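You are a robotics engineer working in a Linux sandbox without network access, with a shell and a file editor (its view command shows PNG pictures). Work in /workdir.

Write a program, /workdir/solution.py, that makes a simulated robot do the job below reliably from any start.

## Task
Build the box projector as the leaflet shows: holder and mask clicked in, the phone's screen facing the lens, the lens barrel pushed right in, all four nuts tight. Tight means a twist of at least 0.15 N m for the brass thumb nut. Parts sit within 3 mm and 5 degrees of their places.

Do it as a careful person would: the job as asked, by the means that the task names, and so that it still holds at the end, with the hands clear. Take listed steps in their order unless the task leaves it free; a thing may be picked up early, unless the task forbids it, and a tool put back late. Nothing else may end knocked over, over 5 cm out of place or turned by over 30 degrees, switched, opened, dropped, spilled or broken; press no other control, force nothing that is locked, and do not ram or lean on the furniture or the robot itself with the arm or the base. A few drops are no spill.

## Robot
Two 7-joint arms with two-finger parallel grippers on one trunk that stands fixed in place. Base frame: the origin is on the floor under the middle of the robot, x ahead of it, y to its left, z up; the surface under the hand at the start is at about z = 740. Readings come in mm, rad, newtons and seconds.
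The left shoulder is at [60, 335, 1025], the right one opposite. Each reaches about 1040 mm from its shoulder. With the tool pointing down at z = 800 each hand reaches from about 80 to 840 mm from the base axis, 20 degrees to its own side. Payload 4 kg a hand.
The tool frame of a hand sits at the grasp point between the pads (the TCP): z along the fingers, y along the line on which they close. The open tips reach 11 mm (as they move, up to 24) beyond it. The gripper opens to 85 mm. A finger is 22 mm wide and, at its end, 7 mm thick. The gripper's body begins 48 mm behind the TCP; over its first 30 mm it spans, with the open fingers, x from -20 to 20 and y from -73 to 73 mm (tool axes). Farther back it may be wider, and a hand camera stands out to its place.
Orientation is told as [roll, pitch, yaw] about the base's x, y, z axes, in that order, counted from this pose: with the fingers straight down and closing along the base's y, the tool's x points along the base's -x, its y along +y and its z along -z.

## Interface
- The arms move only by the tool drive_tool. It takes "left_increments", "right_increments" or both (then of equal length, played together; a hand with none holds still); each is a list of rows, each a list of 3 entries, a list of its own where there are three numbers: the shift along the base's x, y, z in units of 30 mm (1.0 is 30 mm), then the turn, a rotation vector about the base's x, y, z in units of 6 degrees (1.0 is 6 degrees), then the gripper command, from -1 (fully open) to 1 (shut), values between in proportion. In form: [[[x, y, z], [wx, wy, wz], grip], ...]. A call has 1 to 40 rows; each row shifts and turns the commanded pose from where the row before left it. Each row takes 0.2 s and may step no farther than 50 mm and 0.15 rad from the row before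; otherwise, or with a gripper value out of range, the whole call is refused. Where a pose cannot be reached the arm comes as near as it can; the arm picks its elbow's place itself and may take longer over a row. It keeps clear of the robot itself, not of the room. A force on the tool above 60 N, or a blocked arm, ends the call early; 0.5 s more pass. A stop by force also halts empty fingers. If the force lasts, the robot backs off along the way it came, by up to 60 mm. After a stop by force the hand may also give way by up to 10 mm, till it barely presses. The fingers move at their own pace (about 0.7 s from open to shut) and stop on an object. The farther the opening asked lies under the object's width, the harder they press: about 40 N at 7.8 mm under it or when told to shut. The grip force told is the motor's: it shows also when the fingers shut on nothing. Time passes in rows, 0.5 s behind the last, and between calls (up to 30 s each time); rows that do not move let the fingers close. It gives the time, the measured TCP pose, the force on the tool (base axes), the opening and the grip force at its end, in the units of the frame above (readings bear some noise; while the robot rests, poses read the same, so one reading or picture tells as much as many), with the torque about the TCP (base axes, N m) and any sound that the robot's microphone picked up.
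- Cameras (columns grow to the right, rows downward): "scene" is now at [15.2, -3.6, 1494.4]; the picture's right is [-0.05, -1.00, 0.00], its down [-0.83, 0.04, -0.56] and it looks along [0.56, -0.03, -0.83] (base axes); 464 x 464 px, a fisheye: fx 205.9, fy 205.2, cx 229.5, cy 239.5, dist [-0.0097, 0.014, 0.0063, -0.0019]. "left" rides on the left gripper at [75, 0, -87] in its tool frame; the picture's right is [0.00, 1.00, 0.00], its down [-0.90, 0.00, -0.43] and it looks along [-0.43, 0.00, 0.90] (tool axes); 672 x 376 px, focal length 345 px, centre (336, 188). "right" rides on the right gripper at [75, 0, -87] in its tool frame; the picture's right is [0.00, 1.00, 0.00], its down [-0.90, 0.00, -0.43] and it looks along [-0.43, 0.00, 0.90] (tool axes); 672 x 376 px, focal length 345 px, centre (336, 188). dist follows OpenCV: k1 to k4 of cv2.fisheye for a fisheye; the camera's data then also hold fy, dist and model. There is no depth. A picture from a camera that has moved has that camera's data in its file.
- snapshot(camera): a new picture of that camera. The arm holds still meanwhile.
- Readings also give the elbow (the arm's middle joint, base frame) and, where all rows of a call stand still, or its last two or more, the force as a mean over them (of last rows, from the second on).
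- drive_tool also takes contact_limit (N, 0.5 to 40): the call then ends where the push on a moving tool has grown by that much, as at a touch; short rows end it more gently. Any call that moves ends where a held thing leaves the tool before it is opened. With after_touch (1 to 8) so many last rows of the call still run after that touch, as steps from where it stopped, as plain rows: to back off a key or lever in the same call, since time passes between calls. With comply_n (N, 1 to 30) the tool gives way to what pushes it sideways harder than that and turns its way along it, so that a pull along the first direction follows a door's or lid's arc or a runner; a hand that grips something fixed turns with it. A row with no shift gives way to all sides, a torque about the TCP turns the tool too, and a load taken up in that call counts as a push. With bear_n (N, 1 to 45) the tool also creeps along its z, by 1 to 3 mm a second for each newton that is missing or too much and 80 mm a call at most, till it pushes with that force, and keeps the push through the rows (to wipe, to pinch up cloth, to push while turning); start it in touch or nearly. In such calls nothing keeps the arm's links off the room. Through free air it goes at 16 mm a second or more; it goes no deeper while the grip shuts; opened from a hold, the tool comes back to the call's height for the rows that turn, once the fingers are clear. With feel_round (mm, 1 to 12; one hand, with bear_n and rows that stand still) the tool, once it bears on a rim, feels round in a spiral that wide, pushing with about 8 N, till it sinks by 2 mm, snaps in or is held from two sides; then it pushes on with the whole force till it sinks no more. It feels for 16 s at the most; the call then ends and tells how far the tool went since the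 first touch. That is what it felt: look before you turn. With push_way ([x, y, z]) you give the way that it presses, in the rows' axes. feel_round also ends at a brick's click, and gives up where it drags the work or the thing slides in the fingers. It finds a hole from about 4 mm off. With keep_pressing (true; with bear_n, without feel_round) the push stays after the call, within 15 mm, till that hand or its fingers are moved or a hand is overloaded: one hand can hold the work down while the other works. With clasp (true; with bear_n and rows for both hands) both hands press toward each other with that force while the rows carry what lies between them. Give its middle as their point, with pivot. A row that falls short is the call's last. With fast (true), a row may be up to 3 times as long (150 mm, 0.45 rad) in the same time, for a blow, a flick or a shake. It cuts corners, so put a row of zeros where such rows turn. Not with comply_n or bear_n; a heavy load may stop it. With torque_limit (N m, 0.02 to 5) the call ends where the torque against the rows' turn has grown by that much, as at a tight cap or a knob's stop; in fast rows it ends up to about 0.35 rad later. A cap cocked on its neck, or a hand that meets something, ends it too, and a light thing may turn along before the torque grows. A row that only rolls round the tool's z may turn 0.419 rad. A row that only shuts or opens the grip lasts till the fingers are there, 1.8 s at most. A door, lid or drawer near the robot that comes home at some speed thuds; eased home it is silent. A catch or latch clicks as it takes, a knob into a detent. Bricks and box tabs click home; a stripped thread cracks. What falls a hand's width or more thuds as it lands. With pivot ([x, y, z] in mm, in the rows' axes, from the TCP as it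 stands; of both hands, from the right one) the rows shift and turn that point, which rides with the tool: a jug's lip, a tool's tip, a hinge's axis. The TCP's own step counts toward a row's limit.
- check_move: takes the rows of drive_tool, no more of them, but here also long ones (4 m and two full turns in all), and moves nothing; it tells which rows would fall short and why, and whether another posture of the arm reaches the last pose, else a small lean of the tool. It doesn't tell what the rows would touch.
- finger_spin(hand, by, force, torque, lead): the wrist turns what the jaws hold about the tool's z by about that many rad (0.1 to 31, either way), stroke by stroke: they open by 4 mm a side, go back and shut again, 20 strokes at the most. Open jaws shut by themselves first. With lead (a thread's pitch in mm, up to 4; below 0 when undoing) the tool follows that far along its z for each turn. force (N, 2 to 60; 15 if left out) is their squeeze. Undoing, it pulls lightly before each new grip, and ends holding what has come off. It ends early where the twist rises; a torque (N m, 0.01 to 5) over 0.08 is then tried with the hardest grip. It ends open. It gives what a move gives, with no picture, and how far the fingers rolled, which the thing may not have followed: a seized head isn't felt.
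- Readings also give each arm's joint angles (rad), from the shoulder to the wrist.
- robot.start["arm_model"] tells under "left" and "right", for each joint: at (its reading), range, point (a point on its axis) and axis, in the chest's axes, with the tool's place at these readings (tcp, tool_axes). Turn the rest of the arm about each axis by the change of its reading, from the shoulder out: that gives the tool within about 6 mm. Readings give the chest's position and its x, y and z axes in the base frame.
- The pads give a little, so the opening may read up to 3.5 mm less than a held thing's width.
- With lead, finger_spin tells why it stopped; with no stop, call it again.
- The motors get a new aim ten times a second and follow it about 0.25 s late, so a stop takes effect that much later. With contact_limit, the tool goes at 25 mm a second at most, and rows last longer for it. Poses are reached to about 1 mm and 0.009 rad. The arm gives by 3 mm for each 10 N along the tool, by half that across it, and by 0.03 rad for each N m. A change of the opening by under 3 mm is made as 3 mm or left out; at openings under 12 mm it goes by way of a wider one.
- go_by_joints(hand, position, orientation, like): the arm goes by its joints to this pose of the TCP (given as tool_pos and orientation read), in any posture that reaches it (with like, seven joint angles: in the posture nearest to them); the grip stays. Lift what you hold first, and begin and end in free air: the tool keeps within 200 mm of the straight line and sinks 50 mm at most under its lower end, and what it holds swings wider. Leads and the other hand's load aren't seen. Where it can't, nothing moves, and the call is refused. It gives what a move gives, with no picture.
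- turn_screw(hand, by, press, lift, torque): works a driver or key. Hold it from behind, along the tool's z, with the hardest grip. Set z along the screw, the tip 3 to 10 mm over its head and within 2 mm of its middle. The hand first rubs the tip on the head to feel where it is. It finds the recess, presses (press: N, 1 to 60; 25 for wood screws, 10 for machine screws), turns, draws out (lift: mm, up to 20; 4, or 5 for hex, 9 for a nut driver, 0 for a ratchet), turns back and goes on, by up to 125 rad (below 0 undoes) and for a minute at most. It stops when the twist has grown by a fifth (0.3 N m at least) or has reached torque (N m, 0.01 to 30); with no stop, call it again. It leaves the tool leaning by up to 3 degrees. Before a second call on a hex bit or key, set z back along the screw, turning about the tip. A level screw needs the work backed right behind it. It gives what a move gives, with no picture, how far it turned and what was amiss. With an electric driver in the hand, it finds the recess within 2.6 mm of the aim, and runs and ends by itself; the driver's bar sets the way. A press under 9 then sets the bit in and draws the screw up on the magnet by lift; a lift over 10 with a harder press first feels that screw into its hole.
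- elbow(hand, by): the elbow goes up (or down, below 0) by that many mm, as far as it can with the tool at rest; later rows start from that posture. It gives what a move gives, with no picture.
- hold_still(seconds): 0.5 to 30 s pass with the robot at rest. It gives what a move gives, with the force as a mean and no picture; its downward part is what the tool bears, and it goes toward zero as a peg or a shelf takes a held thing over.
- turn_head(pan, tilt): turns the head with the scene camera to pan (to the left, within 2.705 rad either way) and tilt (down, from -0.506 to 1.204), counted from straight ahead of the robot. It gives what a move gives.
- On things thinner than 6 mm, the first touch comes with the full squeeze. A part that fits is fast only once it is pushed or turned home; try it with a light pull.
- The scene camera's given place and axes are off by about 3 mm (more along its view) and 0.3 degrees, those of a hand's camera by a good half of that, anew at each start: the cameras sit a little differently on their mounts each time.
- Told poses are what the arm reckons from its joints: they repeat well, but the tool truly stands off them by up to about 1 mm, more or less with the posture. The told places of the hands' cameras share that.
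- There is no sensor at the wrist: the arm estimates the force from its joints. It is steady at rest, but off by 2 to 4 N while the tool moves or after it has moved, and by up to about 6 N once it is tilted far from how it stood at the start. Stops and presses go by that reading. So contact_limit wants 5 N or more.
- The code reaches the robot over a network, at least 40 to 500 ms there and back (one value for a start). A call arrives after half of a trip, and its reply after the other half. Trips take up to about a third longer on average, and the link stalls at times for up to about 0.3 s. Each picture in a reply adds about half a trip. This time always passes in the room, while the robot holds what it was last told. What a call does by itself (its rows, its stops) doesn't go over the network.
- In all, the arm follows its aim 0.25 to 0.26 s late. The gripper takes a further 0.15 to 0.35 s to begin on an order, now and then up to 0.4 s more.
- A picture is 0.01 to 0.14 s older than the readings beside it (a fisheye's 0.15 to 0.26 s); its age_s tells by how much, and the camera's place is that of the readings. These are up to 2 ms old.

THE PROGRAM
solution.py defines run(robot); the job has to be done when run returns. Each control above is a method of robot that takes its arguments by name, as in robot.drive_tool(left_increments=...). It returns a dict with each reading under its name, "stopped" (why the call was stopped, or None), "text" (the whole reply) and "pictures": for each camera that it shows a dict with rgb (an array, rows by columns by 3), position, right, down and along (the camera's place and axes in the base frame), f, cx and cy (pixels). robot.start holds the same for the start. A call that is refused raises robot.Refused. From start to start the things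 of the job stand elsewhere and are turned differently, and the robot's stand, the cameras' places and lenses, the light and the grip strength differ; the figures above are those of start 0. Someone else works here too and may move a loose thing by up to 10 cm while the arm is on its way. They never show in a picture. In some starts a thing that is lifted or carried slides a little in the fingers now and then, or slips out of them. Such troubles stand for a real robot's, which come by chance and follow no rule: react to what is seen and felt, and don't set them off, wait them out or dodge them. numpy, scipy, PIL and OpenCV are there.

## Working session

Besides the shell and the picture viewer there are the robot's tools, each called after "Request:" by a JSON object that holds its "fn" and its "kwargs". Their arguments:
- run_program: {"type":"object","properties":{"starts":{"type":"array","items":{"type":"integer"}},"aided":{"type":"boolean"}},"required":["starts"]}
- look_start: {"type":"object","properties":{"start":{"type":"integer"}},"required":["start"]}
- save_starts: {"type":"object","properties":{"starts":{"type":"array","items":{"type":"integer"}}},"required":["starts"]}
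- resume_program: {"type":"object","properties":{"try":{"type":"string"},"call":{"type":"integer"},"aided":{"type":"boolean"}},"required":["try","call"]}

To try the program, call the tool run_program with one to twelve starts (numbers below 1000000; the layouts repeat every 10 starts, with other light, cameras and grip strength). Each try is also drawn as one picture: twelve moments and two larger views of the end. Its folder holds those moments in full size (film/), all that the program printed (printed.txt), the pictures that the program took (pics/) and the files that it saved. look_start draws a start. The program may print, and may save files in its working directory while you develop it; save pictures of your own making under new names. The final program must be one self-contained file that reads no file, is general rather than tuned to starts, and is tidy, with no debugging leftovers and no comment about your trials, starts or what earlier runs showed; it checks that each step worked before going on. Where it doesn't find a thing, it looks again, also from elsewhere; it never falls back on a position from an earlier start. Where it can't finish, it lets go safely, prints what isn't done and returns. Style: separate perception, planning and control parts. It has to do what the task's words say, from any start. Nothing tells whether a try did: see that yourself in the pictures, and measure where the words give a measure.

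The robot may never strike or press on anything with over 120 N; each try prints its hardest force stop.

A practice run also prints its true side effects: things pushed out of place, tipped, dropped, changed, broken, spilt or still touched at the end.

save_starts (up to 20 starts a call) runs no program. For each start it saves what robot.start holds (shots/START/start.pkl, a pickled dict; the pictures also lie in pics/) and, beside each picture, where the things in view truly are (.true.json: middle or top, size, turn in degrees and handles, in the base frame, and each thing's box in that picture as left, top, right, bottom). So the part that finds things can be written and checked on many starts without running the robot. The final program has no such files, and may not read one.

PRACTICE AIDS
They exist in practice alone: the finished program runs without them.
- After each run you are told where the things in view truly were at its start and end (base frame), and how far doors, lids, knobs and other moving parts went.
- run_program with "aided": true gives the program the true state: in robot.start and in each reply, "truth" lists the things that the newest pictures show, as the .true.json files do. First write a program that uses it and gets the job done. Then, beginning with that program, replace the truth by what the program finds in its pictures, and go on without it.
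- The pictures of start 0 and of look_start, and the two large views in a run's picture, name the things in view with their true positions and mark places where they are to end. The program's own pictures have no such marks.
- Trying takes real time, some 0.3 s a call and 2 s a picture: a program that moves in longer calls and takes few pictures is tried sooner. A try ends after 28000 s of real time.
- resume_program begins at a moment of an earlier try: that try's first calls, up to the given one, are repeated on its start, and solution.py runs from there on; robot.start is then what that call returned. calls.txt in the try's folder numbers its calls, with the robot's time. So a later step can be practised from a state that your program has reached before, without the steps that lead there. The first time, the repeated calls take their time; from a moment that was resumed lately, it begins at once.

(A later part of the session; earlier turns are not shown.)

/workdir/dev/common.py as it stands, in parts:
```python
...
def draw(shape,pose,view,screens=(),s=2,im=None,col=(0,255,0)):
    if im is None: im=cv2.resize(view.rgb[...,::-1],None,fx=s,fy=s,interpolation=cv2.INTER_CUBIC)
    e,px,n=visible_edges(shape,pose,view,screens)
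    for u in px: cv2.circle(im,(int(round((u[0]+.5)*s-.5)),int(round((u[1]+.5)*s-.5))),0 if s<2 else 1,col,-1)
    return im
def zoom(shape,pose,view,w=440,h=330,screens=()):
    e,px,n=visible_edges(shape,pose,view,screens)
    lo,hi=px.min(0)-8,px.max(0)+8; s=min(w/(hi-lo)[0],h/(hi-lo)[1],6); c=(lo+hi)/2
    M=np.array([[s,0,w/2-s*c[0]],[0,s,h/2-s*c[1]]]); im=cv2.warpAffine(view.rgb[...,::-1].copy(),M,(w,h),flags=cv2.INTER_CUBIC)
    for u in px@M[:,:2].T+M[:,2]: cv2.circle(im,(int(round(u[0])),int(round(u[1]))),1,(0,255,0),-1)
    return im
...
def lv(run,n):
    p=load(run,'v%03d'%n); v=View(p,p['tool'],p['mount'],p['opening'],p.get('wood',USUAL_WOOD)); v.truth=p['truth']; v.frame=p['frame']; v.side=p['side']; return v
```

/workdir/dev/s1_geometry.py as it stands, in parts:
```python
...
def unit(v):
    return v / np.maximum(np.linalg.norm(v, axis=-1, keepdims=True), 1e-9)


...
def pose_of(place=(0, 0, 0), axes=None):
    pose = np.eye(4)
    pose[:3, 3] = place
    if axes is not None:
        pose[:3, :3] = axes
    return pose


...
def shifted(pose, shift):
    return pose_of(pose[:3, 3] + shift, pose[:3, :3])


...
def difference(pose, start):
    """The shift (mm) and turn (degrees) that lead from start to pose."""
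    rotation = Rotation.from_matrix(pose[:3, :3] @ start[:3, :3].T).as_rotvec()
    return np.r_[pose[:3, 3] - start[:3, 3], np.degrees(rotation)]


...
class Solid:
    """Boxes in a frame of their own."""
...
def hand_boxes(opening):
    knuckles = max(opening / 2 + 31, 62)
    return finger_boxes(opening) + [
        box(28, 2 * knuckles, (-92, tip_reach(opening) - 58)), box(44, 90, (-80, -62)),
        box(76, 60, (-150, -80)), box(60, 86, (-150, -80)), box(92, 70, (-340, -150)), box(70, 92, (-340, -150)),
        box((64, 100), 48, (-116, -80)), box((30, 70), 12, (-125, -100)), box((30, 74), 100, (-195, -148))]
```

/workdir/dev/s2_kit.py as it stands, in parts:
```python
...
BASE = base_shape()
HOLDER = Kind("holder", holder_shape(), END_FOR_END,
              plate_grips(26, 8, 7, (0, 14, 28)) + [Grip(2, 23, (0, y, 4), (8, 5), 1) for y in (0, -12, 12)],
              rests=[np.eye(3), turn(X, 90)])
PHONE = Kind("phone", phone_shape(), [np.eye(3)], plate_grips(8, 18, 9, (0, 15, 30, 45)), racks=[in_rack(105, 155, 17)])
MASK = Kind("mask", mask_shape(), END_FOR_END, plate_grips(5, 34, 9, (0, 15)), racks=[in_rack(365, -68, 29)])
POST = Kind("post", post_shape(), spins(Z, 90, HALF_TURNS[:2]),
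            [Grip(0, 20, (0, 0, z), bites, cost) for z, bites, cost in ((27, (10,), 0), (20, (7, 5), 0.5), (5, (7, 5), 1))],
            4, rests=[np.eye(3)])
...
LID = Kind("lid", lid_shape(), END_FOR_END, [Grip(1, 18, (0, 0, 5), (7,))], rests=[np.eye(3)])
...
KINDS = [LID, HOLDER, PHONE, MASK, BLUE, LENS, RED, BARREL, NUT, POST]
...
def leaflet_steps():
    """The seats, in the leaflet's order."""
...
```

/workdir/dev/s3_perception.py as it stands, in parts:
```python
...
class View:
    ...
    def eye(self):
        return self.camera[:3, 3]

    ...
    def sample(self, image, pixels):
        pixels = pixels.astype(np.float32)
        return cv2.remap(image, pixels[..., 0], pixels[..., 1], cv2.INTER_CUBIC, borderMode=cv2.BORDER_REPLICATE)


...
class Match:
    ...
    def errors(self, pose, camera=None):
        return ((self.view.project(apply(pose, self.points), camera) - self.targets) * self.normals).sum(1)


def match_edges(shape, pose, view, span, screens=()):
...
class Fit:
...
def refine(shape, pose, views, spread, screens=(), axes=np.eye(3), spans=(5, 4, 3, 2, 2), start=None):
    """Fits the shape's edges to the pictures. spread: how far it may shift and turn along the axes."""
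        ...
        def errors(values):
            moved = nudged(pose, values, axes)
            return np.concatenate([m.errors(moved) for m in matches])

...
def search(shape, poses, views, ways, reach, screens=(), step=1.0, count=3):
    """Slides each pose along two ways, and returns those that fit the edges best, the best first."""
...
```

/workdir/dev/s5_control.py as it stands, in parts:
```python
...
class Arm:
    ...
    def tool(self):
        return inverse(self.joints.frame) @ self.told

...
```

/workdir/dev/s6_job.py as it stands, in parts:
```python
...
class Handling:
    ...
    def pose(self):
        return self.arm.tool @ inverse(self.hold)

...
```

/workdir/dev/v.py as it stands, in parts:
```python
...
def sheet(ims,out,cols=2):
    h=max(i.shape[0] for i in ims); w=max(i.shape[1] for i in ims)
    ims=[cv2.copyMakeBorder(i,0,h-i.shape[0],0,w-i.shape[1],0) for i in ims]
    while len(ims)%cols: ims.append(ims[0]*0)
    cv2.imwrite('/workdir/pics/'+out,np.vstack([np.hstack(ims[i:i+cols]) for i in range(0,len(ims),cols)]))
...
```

```bash
cd /workdir/dev; ./lg 016 112 125 134 | grep 'look\|anchor'; ./lg 016 119 738 764 | grep 'look'; python - <<'E'
from common import *
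import re
def show(run,a,b,word):
    for l in open('/workdir/runs/%s/log.txt'%run):
        m=re.match(r'\[(\d+) .*look (.) v(\d+)',l)
        if m and a<=int(m[1])<=b:
            v=lv(run,int(m[3])); print(m[1],m[2],m[3],v.frame[:3,3],[(t['name'][:12],t['centre'],t['yaw'],t['tilt']) for t in v.truth if any(w in t['name'] for w in word)])
show('016_start112',112,134,['phone','base'])
show('016_start119',722,790,['nut','base'])
E
```

```text
[129 322 1373 233] . look r v037
[130 322 1375 233] . look l v038
[130 322 1375 234] anchor right [0.02 -0.1 0.26 -0.03 0.03 -0.04] q 0.96 197
[130 322 1375 234] anchor left [-0.03 0.05 -0.01 0.01 -0.01 0.] q 0.94 376
[133 326 1384 234] . look r v039
[134 326 1385 234] . look l v040
[134 326 1385 234] anchor right [0.09 -0.07 -0.03 -0.03 0. -0.01] q 0.97 198
[134 326 1385 234] anchor left [-0.02 0.05 -0.03 -0. -0.01 -0.] q 0.94 375
[738 1696 2951 267] . look r v224
[742 1776 3055 267] . look l v225
[743 1776 3055 267] . look r v226
[747 1844 3168 268] . look l v227
[748 1844 3169 268] . look r v228
[752 1887 3265 268] . look l v229
[753 1887 3265 268] . look r v230
[757 1926 3349 268] . look l v231
[758 1926 3349 268] . look r v232
[762 1990 3480 268] . look l v233
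[763 1990 3481 268] . look r v234
114 r 031 [558.75 -44.79 761.95] [('white phone', [558.0, 17.0, 903.0], 22.0, 90), ('teal phone h', [560.0, 17.0, 769.0], 90.0, 0)]
116 l 032 [559.25 -44.32 760.54] [('white phone', [558.0, 17.0, 903.0], 20.0, 90), ('teal phone h', [560.0, 17.0, 769.0], 90.0, 0)]
119 r 033 [559.84 -44.14 761.61] [('white phone', [560.0, 18.0, 819.0], -61.0, 90), ('teal phone h', [560.0, 17.0, 769.0], 90.0, 0)]
120 l 034 [558.54 -44.35 761.  ] [('white phone', [560.0, 18.0, 819.0], -61.0, 90), ('teal phone h', [560.0, 17.0, 769.0], 90.0, 0)]
123 r 035 [560.27 -44.18 761.37] [('white phone', [560.0, 18.0, 817.0], -179.0, 90), ('teal phone h', [560.0, 17.0, 769.0], 90.0, 0)]
124 l 036 [558.56 -44.38 760.97] [('white phone', [560.0, 18.0, 817.0], -179.0, 90), ('teal phone h', [560.0, 17.0, 769.0], 90.0, 0)]
129 r 037 [559.81 -44.12 761.29] [('white phone', [560.0, 18.0, 797.0], -166.0, 90), ('teal phone h', [560.0, 17.0, 769.0], 90.0, 0)]
130 l 038 [558.59 -44.37 760.94] [('white phone', [560.0, 18.0, 797.0], -164.0, 90), ('teal phone h', [560.0, 17.0, 769.0], 90.0, 0)]
133 r 039 [559.71 -44.14 761.55] [('white phone', [560.0, 18.0, 797.0], -161.0, 90), ('teal phone h', [560.0, 17.0, 768.0], 90.0, 0)]
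134 l 040 [558.64 -44.34 760.93] [('white phone', [560.0, 18.0, 797.0], -161.0, 90), ('teal phone h', [560.0, 17.0, 768.0], 90.0, 0)]
723 l 217 [559.19   5.34 762.07] [('brass thumb ', [630.0, -93.0, 852.0], -18.0, 0), ('brass thumb ', [490.0, -93.0, 852.0], 115.0, 0), ('brass thumb ', [630.0, 103.0, 852.0], 126.0, 0)]
724 r 218 [558.68   4.42 761.73] [('brass thumb ', [630.0, -93.0, 852.0], -18.0, 0), ('brass thumb ', [490.0, -93.0, 852.0], 115.0, 0), ('brass thumb ', [630.0, 103.0, 852.0], 126.0, 0)]
727 l 219 [559.19   5.34 762.07] [('brass thumb ', [629.0, -93.0, 852.0], -18.0, 0), ('brass thumb ', [489.0, -93.0, 852.0], 115.0, 0), ('brass thumb ', [629.0, 103.0, 852.0], 126.0, 0)]
728 r 220 [558.53   4.47 761.71] [('brass thumb ', [629.0, -93.0, 852.0], -18.0, 0), ('brass thumb ', [489.0, -93.0, 852.0], 115.0, 0), ('brass thumb ', [629.0, 103.0, 852.0], 126.0, 0)]
732 l 221 [559.35   5.54 761.75] [('brass thumb ', [629.0, -93.0, 852.0], -18.0, 0), ('brass thumb ', [489.0, -93.0, 852.0], 115.0, 0), ('brass thumb ', [629.0, 103.0, 852.0], 126.0, 0)]
733 r 222 [558.26   4.61 761.62] [('brass thumb ', [629.0, -93.0, 852.0], -18.0, 0), ('brass thumb ', [489.0, -93.0, 852.0], 115.0, 0), ('brass thumb ', [629.0, 103.0, 852.0], 126.0, 0)]
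737 l 223 [559.24   5.37 761.72] [('brass thumb ', [629.0, -93.0, 852.0], -18.0, 0), ('brass thumb ', [489.0, -93.0, 852.0], 115.0, 0), ('brass thumb ', [629.0, 103.0, 852.0], 126.0, 0)]
738 r 224 [558.22   4.57 761.63] [('brass thumb ', [629.0, -93.0, 852.0], -18.0, 0), ('brass thumb ', [489.0, -93.0, 852.0], 115.0, 0), ('brass thumb ', [629.0, 103.0, 852.0], 126.0, 0)]
742 l 225 [559.24   5.37 761.72] [('brass thumb ', [629.0, -93.0, 852.0], -19.0, 0), ('brass thumb ', [489.0, -93.0, 852.0], 115.0, 0), ('brass thumb ', [629.0, 103.0, 852.0], 126.0, 0)]
743 r 226 [558.18   4.55 761.64] [('brass thumb ', [629.0, -93.0, 852.0], -19.0, 0), ('brass thumb ', [489.0, -93.0, 852.0], 115.0, 0), ('brass thumb ', [629.0, 103.0, 852.0], 126.0, 0)]
747 l 227 [559.24   5.37 761.72] [('brass thumb ', [629.0, -93.0, 852.0], -19.0, 0), ('brass thumb ', [489.0, -93.0, 852.0], 115.0, 0), ('brass thumb ', [629.0, 103.0, 852.0], 126.0, 0)]
748 r 228 [558.21   4.53 761.68] [('brass thumb ', [629.0, -93.0, 852.0], -19.0, 0), ('brass thumb ', [489.0, -93.0, 852.0], 115.0, 0), ('brass thumb ', [629.0, 103.0, 852.0], 126.0, 0)]
752 l 229 [559.24   5.37 761.72] [('brass thumb ', [629.0, -93.0, 852.0], -18.0, 0), ('brass thumb ', [489.0, -93.0, 852.0], 115.0, 0), ('brass thumb ', [629.0, 103.0, 852.0], 126.0, 0)]
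753 r 230 [558.13   4.45 761.68] [('brass thumb ', [629.0, -93.0, 852.0], -18.0, 0), ('brass thumb ', [489.0, -93.0, 852.0], 115.0, 0), ('brass thumb ', [629.0, 103.0, 852.0], 126.0, 0)]
757 l 231 [558.75   5.18 761.69] [('brass thumb ', [629.0, -93.0, 852.0], -19.0, 0), ('brass thumb ', [489.0, -93.0, 852.0], 115.0, 0), ('brass thumb ', [629.0, 103.0, 852.0], 126.0, 0)]
758 r 232 [557.99   4.63 761.61] [('brass thumb ', [629.0, -93.0, 852.0], -19.0, 0), ('brass thumb ', [489.0, -93.0, 852.0], 115.0, 0), ('brass thumb ', [629.0, 103.0, 852.0], 126.0, 0)]
762 l 233 [559.19   5.18 761.69] [('brass thumb ', [629.0, -93.0, 852.0], -19.0, 0), ('brass thumb ', [489.0, -93.0, 852.0], 115.0, 0), ('brass thumb ', [629.0, 103.0, 852.0], 126.0, 0)]
763 r 234 [558.04   4.6  761.67] [('brass thumb ', [629.0, -93.0, 852.0], -19.0, 0), ('brass thumb ', [489.0, -93.0, 852.0], 115.0, 0), ('brass thumb ', [629.0, 103.0, 852.0], 126.0, 0)]
772 l 235 [558.75   5.12 761.67] [('brass thumb ', [629.0, -93.0, 852.0], -19.0, 0), ('brass thumb ', [489.0, -93.0, 852.0], 115.0, 0), ('brass thumb ', [629.0, 103.0, 852.0], 126.0, 0)]
775 l 236 [558.75   5.12 761.67] [('brass thumb ', [629.0, -93.0, 852.0], -19.0, 0), ('brass thumb ', [489.0, -93.0, 852.0], 115.0, 0), ('brass thumb ', [629.0, 103.0, 852.0], 126.0, 0)]
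781 l 237 [558.75   5.12 761.67] [('brass thumb ', [629.0, -93.0, 852.0], -19.0, 0), ('brass thumb ', [489.0, -93.0, 852.0], 115.0, 0), ('brass thumb ', [629.0, 103.0, 852.0], 126.0, 0)]
783 r 238 [558.08   4.56 761.66] [('brass thumb ', [629.0, -93.0, 852.0], -19.0, 0), ('brass thumb ', [489.0, -93.0, 852.0], 115.0, 0), ('brass thumb ', [629.0, 103.0, 852.0], 126.0, 0)]
786 l 239 [558.75   5.12 761.67] [('brass thumb ', [629.0, -93.0, 852.0], -19.0, 0), ('brass thumb ', [489.0, -93.0, 852.0], 115.0, 0), ('brass thumb ', [629.0, 103.0, 852.0], 126.0, 0)]
787 r 240 [557.91   4.85 761.67] [('brass thumb ', [629.0, -93.0, 852.0], -19.0, 0), ('brass thumb ', [489.0, -93.0, 852.0], 115.0, 0), ('brass thumb ', [629.0, 103.0, 852.0], 126.0, 0)]
```

```bash
cd /workdir/dev; cat > t_x2.py <<'E'
from common import *
vs=[lv('016_start112',n) for n in (37,38)]
true=pose_of((-62,0,35.5))
sc=[Solid(BASE.boxes,np.eye(4)),Solid(HOLDER.shape.boxes,pose_of((-62,0,7.3)))]
vs[1].blocked.append(Solid(hand_boxes(8),vs[0].tool))
for dz in (0,1,2.7):
    f=refine(PHONE.shape,shifted(true,dz*Z),vs,(3,3,.6,.3,.3,3),sc,vs[0].tool[:3,[2,0,1]],(3,3,2,2)); print(dz,difference(f.pose,true),f.quality,f.count)
    for v in vs:
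        f=refine(PHONE.shape,shifted(true,dz*Z),[v],(3,3,.6,.3,.3,3),sc,vs[0].tool[:3,[2,0,1]],(3,3,2,2)); print('   ',difference(f.pose,true),f.quality,f.count)
sheet([draw(PHONE.shape,true,vs[0],sc),zoom(PHONE.shape,true,vs[1],700,750,sc)],'v.png',2)
E
python t_x2.py
```

```text
0 [-0.17 -0.31  2.66  0.16  0.06  0.04] 0.7440603375434875 301
    [-0.25 -0.21  4.93  0.04  0.18 -0.02] 0.9428571462631226 105
    [ 0.29 -2.29  4.47  0.54  0.31 -0.21] 0.9075547456741333 142
1 [-0.17 -0.31  2.69  0.17  0.06  0.04] 0.740852952003479 301
    [-0.25 -0.21  4.95  0.05  0.18 -0.01] 0.9333333373069763 105
    [ 0.3  -2.34  4.5   0.52  0.34 -0.21] 0.9005676507949829 142
2.7 [-0.17 -0.32  2.71  0.18  0.06  0.04] 0.7439603805541992 301
    [-0.25 -0.21  4.97  0.05  0.18 -0.01] 0.9428571462631226 105
    [ 0.35 -2.55  4.75  0.61  0.35 -0.23] 0.9019486904144287 144
```

View /workdir/pics/v.png

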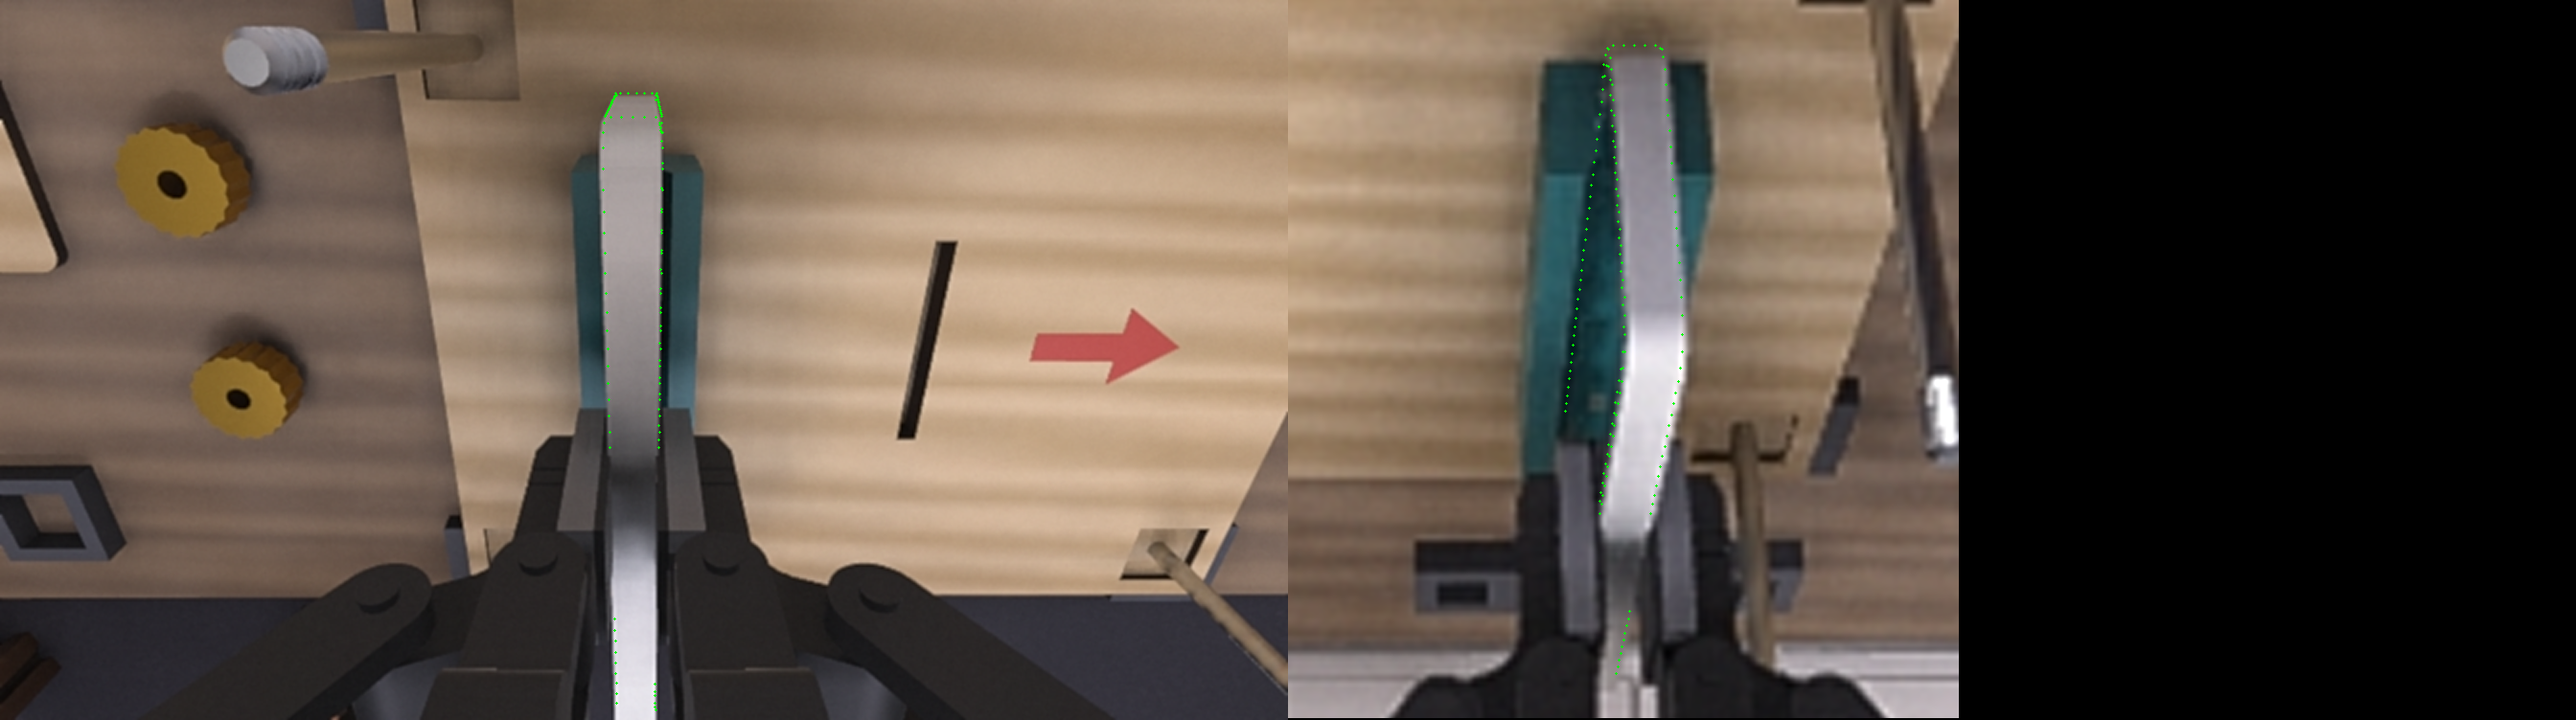

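```bash
cd /workdir/dev; cat > t_bias.py <<'E'
"""edge offset toward the dark side, on seated parts"""
from common import *
import re,sys
K={k.name:k for k in KINDS}
def cases(run):
    looks=[];seats=[];placed=[]
    for l in open('/workdir/runs/%s/log.txt'%run):
        m=re.search(r'look (.) v(\d+)',l)
        if m: looks.append(int(m[2]))
        m=re.search(r'CARRY (.*) (left|right) .*-> \[(.*)\]',l)
        if m: cur=(K[m[1]],np.array(m[3].split(),float))
        if 'HOME' in l:
            seat=min(leaflet_steps(),key=lambda s:np.linalg.norm(s.pose[:3,3]-cur[1]))
            yield seat,looks[-2:],list(placed); placed.append(Solid(seat.kind.shape.boxes,seat.pose))
if __name__=='__main__':
  for run in sys.argv[1:]:
    for g in (0.5,1,1.5,2.2):
        out={}
        for seat,ns,placed in cases(run):
            if seat.kind not in (HOLDER,PHONE,MASK,POST,LID): continue
            vs=[lv(run,n) for n in ns]; vs[1].blocked.append(Solid(hand_boxes(round(vs[0].opening)),vs[0].tool))
            sc=[Solid(BASE.boxes,np.eye(4)),*placed]
            for v in vs:
                v.smooth=cv2.GaussianBlur(255*((v.rgb.astype(np.float32)+1.5)/255)**g,(0,0),.7)
                f=refine(seat.kind.shape,seat.pose,[v],(2,2,2,1,1,1),sc,spans=(3,2,2))
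                m=match_edges(seat.kind.shape,f.pose,v,2,sc)
                if len(m.weights)<20: continue
                a=v.sample(v.rgb.astype(np.float32),(m.targets+2*m.normals)[:,None])[:,0].mean(1); b=v.sample(v.rgb.astype(np.float32),(m.targets-2*m.normals)[:,None])[:,0].mean(1)
                s=np.abs(a-b)>30
                if s.sum()<10: continue
                e=-m.errors(f.pose)*np.sign(b-a)
                out.setdefault(seat.kind.name,[]).append((np.median(e[s]),difference(f.pose,seat.pose)[:3]@unit(v.eye-seat.pose[:3,3]),f.quality))
        print(run,g,{k:np.mean(v,0).round(2).tolist() for k,v in out.items()})
E
python t_bias.py 016_start112 016_start115 016_start119 016_start116
```

```text
016_start112 0.5 {'holder': [0.17, -1.34, 0.86], 'phone': [0.13, 1.31, 0.93], 'mask': [-0.02, 0.88, 0.99], 'post': [0.02, -0.21, 0.85], 'lid': [0.01, 0.36, 0.79]}
016_start112 1 {'holder': [0.17, -1.08, 0.86], 'phone': [0.12, 0.89, 0.97], 'mask': [-0.04, 1.3, 0.99], 'post': [-0.0, 0.19, 0.84], 'lid': [-0.0, 0.23, 0.82]}
016_start112 1.5 {'holder': [0.16, -0.78, 0.86], 'phone': [0.1, 0.61, 0.97], 'mask': [-0.06, 1.34, 0.97], 'post': [-0.02, 0.41, 0.79], 'lid': [-0.0, 0.1, 0.82]}
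016_start112 2.2 {'holder': [0.12, -0.4, 0.85], 'phone': [0.08, 0.32, 0.98], 'mask': [-0.09, 2.38, 0.92], 'post': [-0.03, 0.85, 0.66], 'lid': [-0.02, -0.19, 0.79]}
016_start115 0.5 {'holder': [0.18, -1.96, 0.85], 'phone': [0.22, 0.26, 0.76], 'mask': [-0.02, 0.24, 0.99], 'post': [0.05, -1.74, 0.9], 'lid': [0.02, 0.51, 0.78]}
016_start115 1 {'holder': [0.18, -1.47, 0.86], 'phone': [0.15, 0.45, 0.82], 'mask': [-0.05, 0.91, 0.98], 'post': [0.03, -1.02, 0.9], 'lid': [0.01, 0.33, 0.79]}
016_start115 1.5 {'holder': [0.16, -1.01, 0.86], 'phone': [0.11, 0.56, 0.82], 'mask': [-0.09, 0.99, 0.97], 'post': [0.02, -1.38, 0.84], 'lid': [0.01, 0.12, 0.8]}
016_start115 2.2 {'holder': [0.14, -0.4, 0.85], 'phone': [0.09, 0.42, 0.82], 'mask': [-0.13, 1.14, 0.93], 'post': [-0.01, -0.3, 0.7], 'lid': [0.0, -0.07, 0.8]}
016_start119 0.5 {'holder': [0.14, -0.83, 0.88], 'phone': [0.08, 0.85, 0.87], 'mask': [-0.13, 1.24, 0.97], 'post': [-0.03, 1.53, 0.9], 'lid': [-0.01, 0.38, 0.83]}
016_start119 1 {'holder': [0.16, -0.55, 0.88], 'phone': [0.06, 0.89, 0.89], 'mask': [-0.15, 1.17, 0.98], 'post': [-0.03, 1.63, 0.91], 'lid': [-0.0, 0.36, 0.82]}
016_start119 1.5 {'holder': [0.16, -0.35, 0.88], 'phone': [0.06, 0.77, 0.86], 'mask': [-0.15, 1.28, 0.97], 'post': [-0.04, 1.82, 0.89], 'lid': [-0.01, 0.36, 0.82]}
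016_start119 2.2 {'holder': [0.15, -0.14, 0.87], 'phone': [0.03, 0.86, 0.9], 'mask': [-0.15, 1.39, 0.95], 'post': [-0.05, 2.03, 0.8], 'lid': [-0.02, 0.3, 0.81]}
016_start116 0.5 {'holder': [0.22, -1.2, 0.89], 'phone': [0.3, 1.26, 0.7], 'mask': [0.01, 0.84, 0.98], 'post': [0.03, -0.54, 0.89], 'lid': [0.03, 0.65, 0.82]}
016_start116 1 {'holder': [0.18, -0.76, 0.89], 'phone': [0.27, 1.04, 0.78], 'mask': [-0.04, 0.92, 0.97], 'post': [0.02, 0.21, 0.89], 'lid': [0.02, 0.52, 0.83]}
016_start116 1.5 {'holder': [0.15, -0.44, 0.87], 'phone': [0.18, 0.93, 0.86], 'mask': [-0.07, 1.45, 0.97], 'post': [0.0, 0.88, 0.83], 'lid': [0.0, 0.36, 0.82]}
016_start116 2.2 {'holder': [0.13, 0.12, 0.86], 'phone': [0.09, 0.77, 0.84], 'mask': [-0.13, 1.56, 0.93], 'post': [-0.04, 1.93, 0.69], 'lid': [0.01, 0.12, 0.82]}
```

```bash
cd /workdir/dev; ./lg 016 115 150 300 | grep -v '\. look\|anchor\|go_by' | sed 's/ T \[[^]]*\]//; s/ q \[[^]]*\]//' | cut -c1-330 | grep -v '\. drive [lr] \[' | head -90
```

```text
[153 356 1241 195] sight mask slid [-0.38 -0.45 -0.84 -0.65 0.45 -0.35] off [-0.26 -0.12 121.2 -0.14 0.26 -0.49] q 0.90 399 TRUE-fit [0.3 1.1 0.8] yaw 90.0 tilt 1
[154 362 1245 195] . drive l {'contact_limit': 10} [606.4, 143.0, 856.6] F [0.0, 0.1, -0.7] o 4.8 
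[157 364 1249 196] sight mask slid [-0.44 0.68 1.42 1.49 0.47 -0.39] off [-0.32 0.95 15.18 1.2 0.29 0.02] q 0.82 386 TRUE-fit [0.3 0.1 -1.2] yaw 90.0 tilt 1
[158 366 1251 196] . drive l {'contact_limit': 10} [607.0, 143.2, 854.9] F [0.8, 0.8, -0.9] o 4.8 
[161 367 1256 196] sight mask slid [-0.55 -0.06 0.17 -0.08 0.52 -0.51] off [0.05 -0.55 13.18 0.26 -0.02 -0.09] q 0.85 385 TRUE-fit [-0.1 -0.4 -1.2] yaw 90.0 tilt 1
[163 371 1259 197] . drive l {'contact_limit': 10} [607.4, 143.3, 844.3] F [0.3, 2.1, -1.5] o 4.8 
[163 371 1259 197] slide to 3 at [-0.03 0.71 2.46 -0.14 -0.19 -0.02] F [0.3, 2.1, -1.5]
[164 374 1265 197] . drive l {'contact_limit': 24} [606.7, 143.2, 843.0] F [-1.4, 3.1, -1.5] o 4.8 ['heard: snap', 'stopped in row 12 (left hand): the force on the tool changed']
[164 374 1265 197] slide to -17.4 at [-0.03 0.49 1.19 0.43 -0.08 0.01] F [-1.4, 3.1, -1.5]
[169 379 1272 197] HOME mask [-0.02 -0.13 -0.25 -0.1 0.04 0.08] q 0.91 587 TRUE-fit [0. 0. 0.] yaw 90.0 tilt 0
[169 379 1275 198] CARRY post left [-266.93 -8.07 27.69] -> [98. 70. 37.]
[174 393 1284 198] . drive l {'contact_limit': 10} [591.7, 427.0, 899.6] F [-0.3, -0.2, -1.7] o 44.2 
[176 394 1285 198] approach post [-0.35 -0.39 0.51 -0.14 0.1 -0.35] q 0.83 163 TRUE-fit [0.3 0.5 -0.2] yaw 154.0 tilt 0
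[177 397 1287 198] . drive l {'contact_limit': 10} [596.9, 424.8, 858.3] F [-0.9, 0.4, 0.4] o 44.2 
[179 399 1289 198] approach post [-0.35 -0.29 0.54 -0.08 0.15 -0.42] q 0.84 323 TRUE-fit [0.3 0.4 -0.2] yaw 154.0 tilt 0
[180 401 1290 198] . drive l {'contact_limit': 8.0} [600.4, 422.6, 830.6] F [-1.5, 1.8, 1.6] o 44.2 
[182 404 1293 198] . drive l {'contact_limit': 20} [600.4, 422.8, 855.3] F [-1.7, 0.9, -0.9] o 19.8 
[184 409 1299 199] watch [135.83 -115.4 190.61] -60.00000000000006
[189 418 1310 199] sight post slid [-0.1 -0.15 0.04 0.07 0.35 -0.07] off [0.11 -0.75 116.22 -0.05 0.33 -0.02] q 0.80 255 TRUE-fit [-0.1 0.7 0.8] yaw -180.0 tilt 0
[190 420 1312 199] . drive l {'contact_limit': 10} [678.8, 57.7, 936.9] F [-1.2, 1.5, -0.3] o 19.8 
[193 422 1315 199] sight post slid [-0.14 0.27 0.64 -0.19 0.34 -0.37] off [0.1 0. 96.44 -0.06 -0.06 -0.35] q 0.75 252 TRUE-fit [-0.1 1. 0.6] yaw -180.0 tilt 0
[195 425 1318 200] . drive l {'contact_limit': 10} [679.0, 57.4, 924.2] F [-0.4, 1.5, 0.4] o 19.8 
[195 425 1318 200] slide to 85 at [0.28 0.3 84.24 -0.06 -0.06 -0.35] F [-0.4, 1.5, 0.4]
[198 427 1322 200] sight post slid [-0.12 -0.13 -0.29 0.09 0.31 -0.33] off [0.46 -0.03 84.75 0.01 -0.09 -0.3] q 0.72 251 TRUE-fit [-0.5 1. 0.3] yaw -180.0 tilt 0
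[199 432 1330 200] . drive l {'contact_limit': 10} [679.2, 58.0, 845.8] F [-0.3, 1.9, -1.2] o 19.8 
[199 432 1330 200] slide to 7 at [-0.48 0.07 5.95 0.01 -0.09 -0.3] F [-0.3, 1.9, -1.2]
[200 434 1335 200] . drive l {'contact_limit': 10} [679.3, 57.9, 841.9] F [-1.3, 0.8, -0.3] o 19.8 ['stopped in row 8 (left hand): the force on the tool changed ']
[200 434 1335 200] slide to -9.0 at [-0.39 0.17 2.05 0.01 -0.09 -0.3] F [-1.3, 0.8, -0.3]
[201 442 1356 200] . drive l {'bear_n': 10, 'feel_round': 3} [676.8, 57.5, 839.6] F [1.1, -0.9, 1.4] o 19.8 ['the left tool went since the first touch: [-2.4, 0.0, 0.0]', 'stopped in row 2 (left hand): it sank and bears again, or is held from two sides; the commanded pose is now the measured one']
[201 442 1356 200] felt round [0.01 -1.51 -0.21 1.16 -0.09 -0.41]
[204 444 1365 201] sight post slid [0.02 -0.35 0.11 -0.95 0.14 0.18] off [-0.21 -0.86 -0.13 0.21 -0.26 0.34] q 0.65 172 TRUE-fit [0.2 -0.1 0.1] yaw 180.0 tilt 1
[209 450 1375 202] HOME post [-0.08 -0.35 -0.34 -0.2 0.07 -0.05] q 0.76 304 TRUE-fit [0. 0. 0.] yaw 180.0 tilt 0
[209 450 1377 202] CARRY post left [-355.85 -60.06 27.91] -> [-98. 70. 37.]
[213 462 1385 203] . drive l {'contact_limit': 10} [550.7, 511.5, 900.7] F [-1.2, -0.5, 0.9] o 44.2 
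[215 464 1387 203] approach post [-0.35 -0.92 0.75 0.03 0.32 0.08] q 0.82 151 TRUE-fit [0.2 1. -0.7] yaw -90.0 tilt 0
[216 466 1388 203] . drive l {'contact_limit': 10} [550.5, 511.5, 858.3] F [-0.3, 2.0, 1.6] o 44.2 
[218 468 1390 203] approach post [-0.28 -0.88 0.62 -0.03 0.28 0.01] q 0.89 301 TRUE-fit [0.1 0.9 -0.5] yaw -90.0 tilt 0
[219 470 1391 203] . drive l {'contact_limit': 8.0} [549.6, 511.8, 831.3] F [-0.2, 1.6, -2.4] o 44.2 
[221 474 1396 203] . drive l {'contact_limit': 20} [548.8, 511.3, 855.4] F [-1.1, 1.3, -1.0] o 19.8 
[223 480 1402 203] watch [-49. -138.67 190.61] -90.00000000000003
[229 490 1416 204] sight post slid [0.07 -0.29 0.18 -0.51 0.34 0.31] off [1.07 0.28 117.03 -0.29 0.41 0.41] q 0.79 223 TRUE-fit [-1.1 -0.3 -0.] yaw 180.0 tilt 0
[230 492 1418 204] . drive l {'contact_limit': 10} [680.3, 253.4, 935.0] F [0.0, 0.1, -0.6] o 19.8 
[233 494 1424 204] sight post slid [-0.03 -0.26 -0. -0.49 -0.09 0.32] off [0.9 0.47 94.87 -0.11 -0.2 -0.02] q 0.85 220 TRUE-fit [0.1 -0.5 0.1] yaw 179.0 tilt 1
[235 498 1428 204] . drive l {'contact_limit': 10} [680.7, 252.6, 929.9] F [-1.9, 1.3, 6.7] o 19.8 
[235 498 1428 204] slide to 85 at [1.79 0.87 89.86 -0.11 -0.2 -0.02] F [-1.9, 1.3, 6.7]
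[235 498 1428 204] RETRY
[236 499 1431 204] . drive l {'contact_limit': 15} [680.5, 253.2, 936.4] F [-1.6, 0.9, -0.1] o 19.8 
[239 500 1435 205] sight post slid [-0.04 -0.25 -0.09 -0.45 -0.01 0.36] off [1.38 0.67 96.25 -0.08 -0.21 0.01] q 0.81 220 TRUE-fit [-0.4 0.3 -0.2] yaw 179.0 tilt 1
[241 504 1438 205] . drive l {'contact_limit': 10} [680.4, 253.7, 925.6] F [-0.7, 0.9, -0.4] o 19.8 
[241 504 1438 205] slide to 85 at [0.86 0.57 85.65 -0.08 -0.21 0.01] F [-0.7, 0.9, -0.4]
[244 506 1442 205] sight post slid [0.01 -0.26 0.07 -0.42 0.04 0.33] off [0.69 0.28 85.73 -0.04 -0.18 0.04] q 0.83 218 TRUE-fit [-0.7 -0.3 0.3] yaw 179.0 tilt 1
[245 510 1449 205] . drive l {'contact_limit': 10} [679.9, 254.2, 846.7] F [-0.9, 1.8, 0.8] o 19.8 
[245 510 1449 205] slide to 7 at [-0.08 -0.33 6.63 -0.16 -0.12 0.04] F [-0.9, 1.8, 0.8]
[246 514 1454 205] . drive l {'contact_limit': 10} [679.9, 253.8, 840.2] F [0.8, 1.5, -0.5] o 19.8 ['stopped in row 11 (left hand): the force on the tool changed']
[246 514 1454 205] slide to -9.0 at [0.31 -0.33 0.13 -0.16 -0.12 0.04] F [0.8, 1.5, -0.5]
[247 531 1499 205] . drive l {'bear_n': 10, 'feel_round': 3} [680.7, 255.2, 839.9] F [-5.2, 0.9, 5.7] o 19.8 ['the left tool went since the first touch: [0.6, 1.5, -0.3]']
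[247 531 1499 205] felt round [-0.46 -0.15 -0.14 -1.06 -0.99 1.4]
[250 532 1505 206] sight post slid [-0.17 0.01 -0.37 0.03 0.05 0.2] off [-0.21 0.42 -0.66 -0.6 -0.95 1.4] q 0.72 163 TRUE-fit [-0.8 -0.4 0.7] yaw -179.0 tilt 1
[255 538 1513 206] HOME post [0.2 -0.05 -0.07 0.06 -0.21 1.29] q 0.78 306 TRUE-fit [-1. 0. 0.] yaw -179.0 tilt 0
[255 538 1513 207] CARRY post left [-418.61 -137.08 18.94] -> [98. -70. 37.]
[260 552 1521 207] . drive l {'contact_limit': 10} [474.2, 575.3, 891.9] F [-0.2, 0.4, 1.0] o 44.2 
[262 553 1523 207] approach post [0.4 -0.95 0.81 -0.23 0.24 0.68] q 0.84 161 TRUE-fit [-0.8 1. -0.8] yaw -176.0 tilt 0
[263 556 1524 207] . drive l {'contact_limit': 10} [472.5, 574.0, 849.4] F [1.2, 0.9, -1.5] o 44.2 
[265 558 1526 207] approach post [0.38 -1.06 0.51 -0.36 0.26 0.65] q 0.84 321 TRUE-fit [-0.8 1.1 -0.4] yaw -176.0 tilt 0
[266 560 1527 207] . drive l {'contact_limit': 8.0} [473.8, 574.9, 823.0] F [-0.9, 0.6, 0.9] o 44.2 
[268 564 1530 207] . drive l {'contact_limit': 20} [474.2, 574.9, 847.7] F [0.7, 0.1, -1.0] o 19.8 
[270 569 1535 207] watch [49. -208.67 190.61] -90.00000000000003
[276 579 1547 208] sight post slid [-0.01 -0.24 -0.03 -0.41 0.04 -0.21] off [-0.98 -0.25 116.13 -0.22 -0.26 -0.04] q 0.86 221 TRUE-fit [-1. -0.7 -0.1] yaw 90.0 tilt 1
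[277 581 1549 208] . drive l {'contact_limit': 10} [539.6, 57.6, 935.9] F [-0.3, -0.3, -0.3] o 19.8 
[280 583 1553 209] sight post slid [0.02 -0.25 0.09 -0.43 0.04 0.05] off [-0.13 -0.03 95.21 -0.23 -0.23 0.17] q 0.88 215 TRUE-fit [-0.9 -1. -0.2] yaw 90.0 tilt 1
[282 586 1555 209] . drive l {'contact_limit': 10} [539.7, 56.7, 925.8] F [-0.3, 0.6, -1.9] o 19.8 
[282 586 1555 209] slide to 85 at [0.1 0.25 84.72 0. 0.41 -0.34] F [-0.3, 0.6, -1.9]
[285 588 1559 209] sight post slid [-0.03 -0.24 -0.08 -0.39 0. 0.22] off [-0.25 0.07 85. 0.15 0.43 -0.16] q 0.86 217 TRUE-fit [-0.8 -0.1 -0.] yaw 89.0 tilt 0
[286 593 1563 209] . drive l {'contact_limit': 10} [539.3, 56.7, 847.6] F [-0.5, 0.3, 0.1] o 19.8 
[286 593 1563 209] slide to 7 at [-0.46 -0.38 6.5 0.03 0.43 -0.16] F [-0.5, 0.3, 0.1]
[287 596 1566 209] . drive l {'contact_limit': 10} [539.4, 56.7, 841.0] F [-0.4, 0.8, 1.6] o 19.8 ['stopped in row 9 (left hand): the force on the tool changed ']
[287 596 1566 209] slide to -9.0 at [-0.47 -0.28 -0.1 0.03 0.43 -0.16] F [-0.4, 0.8, 1.6]
[288 613 1604 209] . drive l {'bear_n': 10, 'feel_round': 3} [540.3, 56.9, 840.8] F [-0.6, -1.4, 8.2] o 19.8 ['the left tool went since the first touch: [0.9, 0.1, -0.2]']
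[288 613 1604 209] felt round [-0.16 0.4 -0.3 -0.26 -0.26 0.76]
[291 614 1611 210] sight post slid [0.07 0.01 0.32 0.08 0.13 -0.32] off [-0.6 0.32 -0.03 0.2 -0.16 -0.15] q 0.92 155 TRUE-fit [0.6 -0.3 0.] yaw 90.0 tilt 0
[296 620 1620 210] HOME post [-0.33 0.48 -0.16 -0.06 0.06 -0.09] q 0.94 301 TRUE-fit [-0. 0. 0.] yaw 90.0 tilt 0
[296 620 1621 210] CARRY post left [-322.3 -147.17 19.03] -> [-98. -70. 37.]
```

```bash
cd /workdir; ls; ls dev; wc -l dev/s*.py solution.py; nproc; free -g
```

```text
dev
pics
runs
shots
solution.py
start0
build.py
common.py
devlog.py
e1.py
e2.py
e3.py
e4.py
e5.py
ed.py
found0.pkl
found1.pkl
found2.pkl
found3.pkl
found4.pkl
found5.pkl
found6.pkl
found7.pkl
found8.pkl
found9.pkl
lg
lib0.py
lib1.py
me.pkl
mock.py
mockall
old
s1_geometry.py
s2_kit.py
s3_perception.py
s4_planning.py
s5_control.py
s6_job.py
t2.py
t3.py
t_ba.py
t_base.py
t_bias.py
t_col.py
t_d.py
t_det.py
t_det2.py
t_np.py
t_plan.py
t_v.py
t_x.py
t_x2.py
v.py
x1.py
x2.py
x3.py
x_common.py
x_state.py
   261 dev/s1_geometry.py
   253 dev/s2_kit.py
   395 dev/s3_perception.py
   350 dev/s4_planning.py
   158 dev/s5_control.py
   528 dev/s6_job.py
  1984 solution.py
  3929 total
2
               total        used        free      shared  buff/cache   available
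Mem:               3           0           3           0           0           3
Swap:              0           0           0
```

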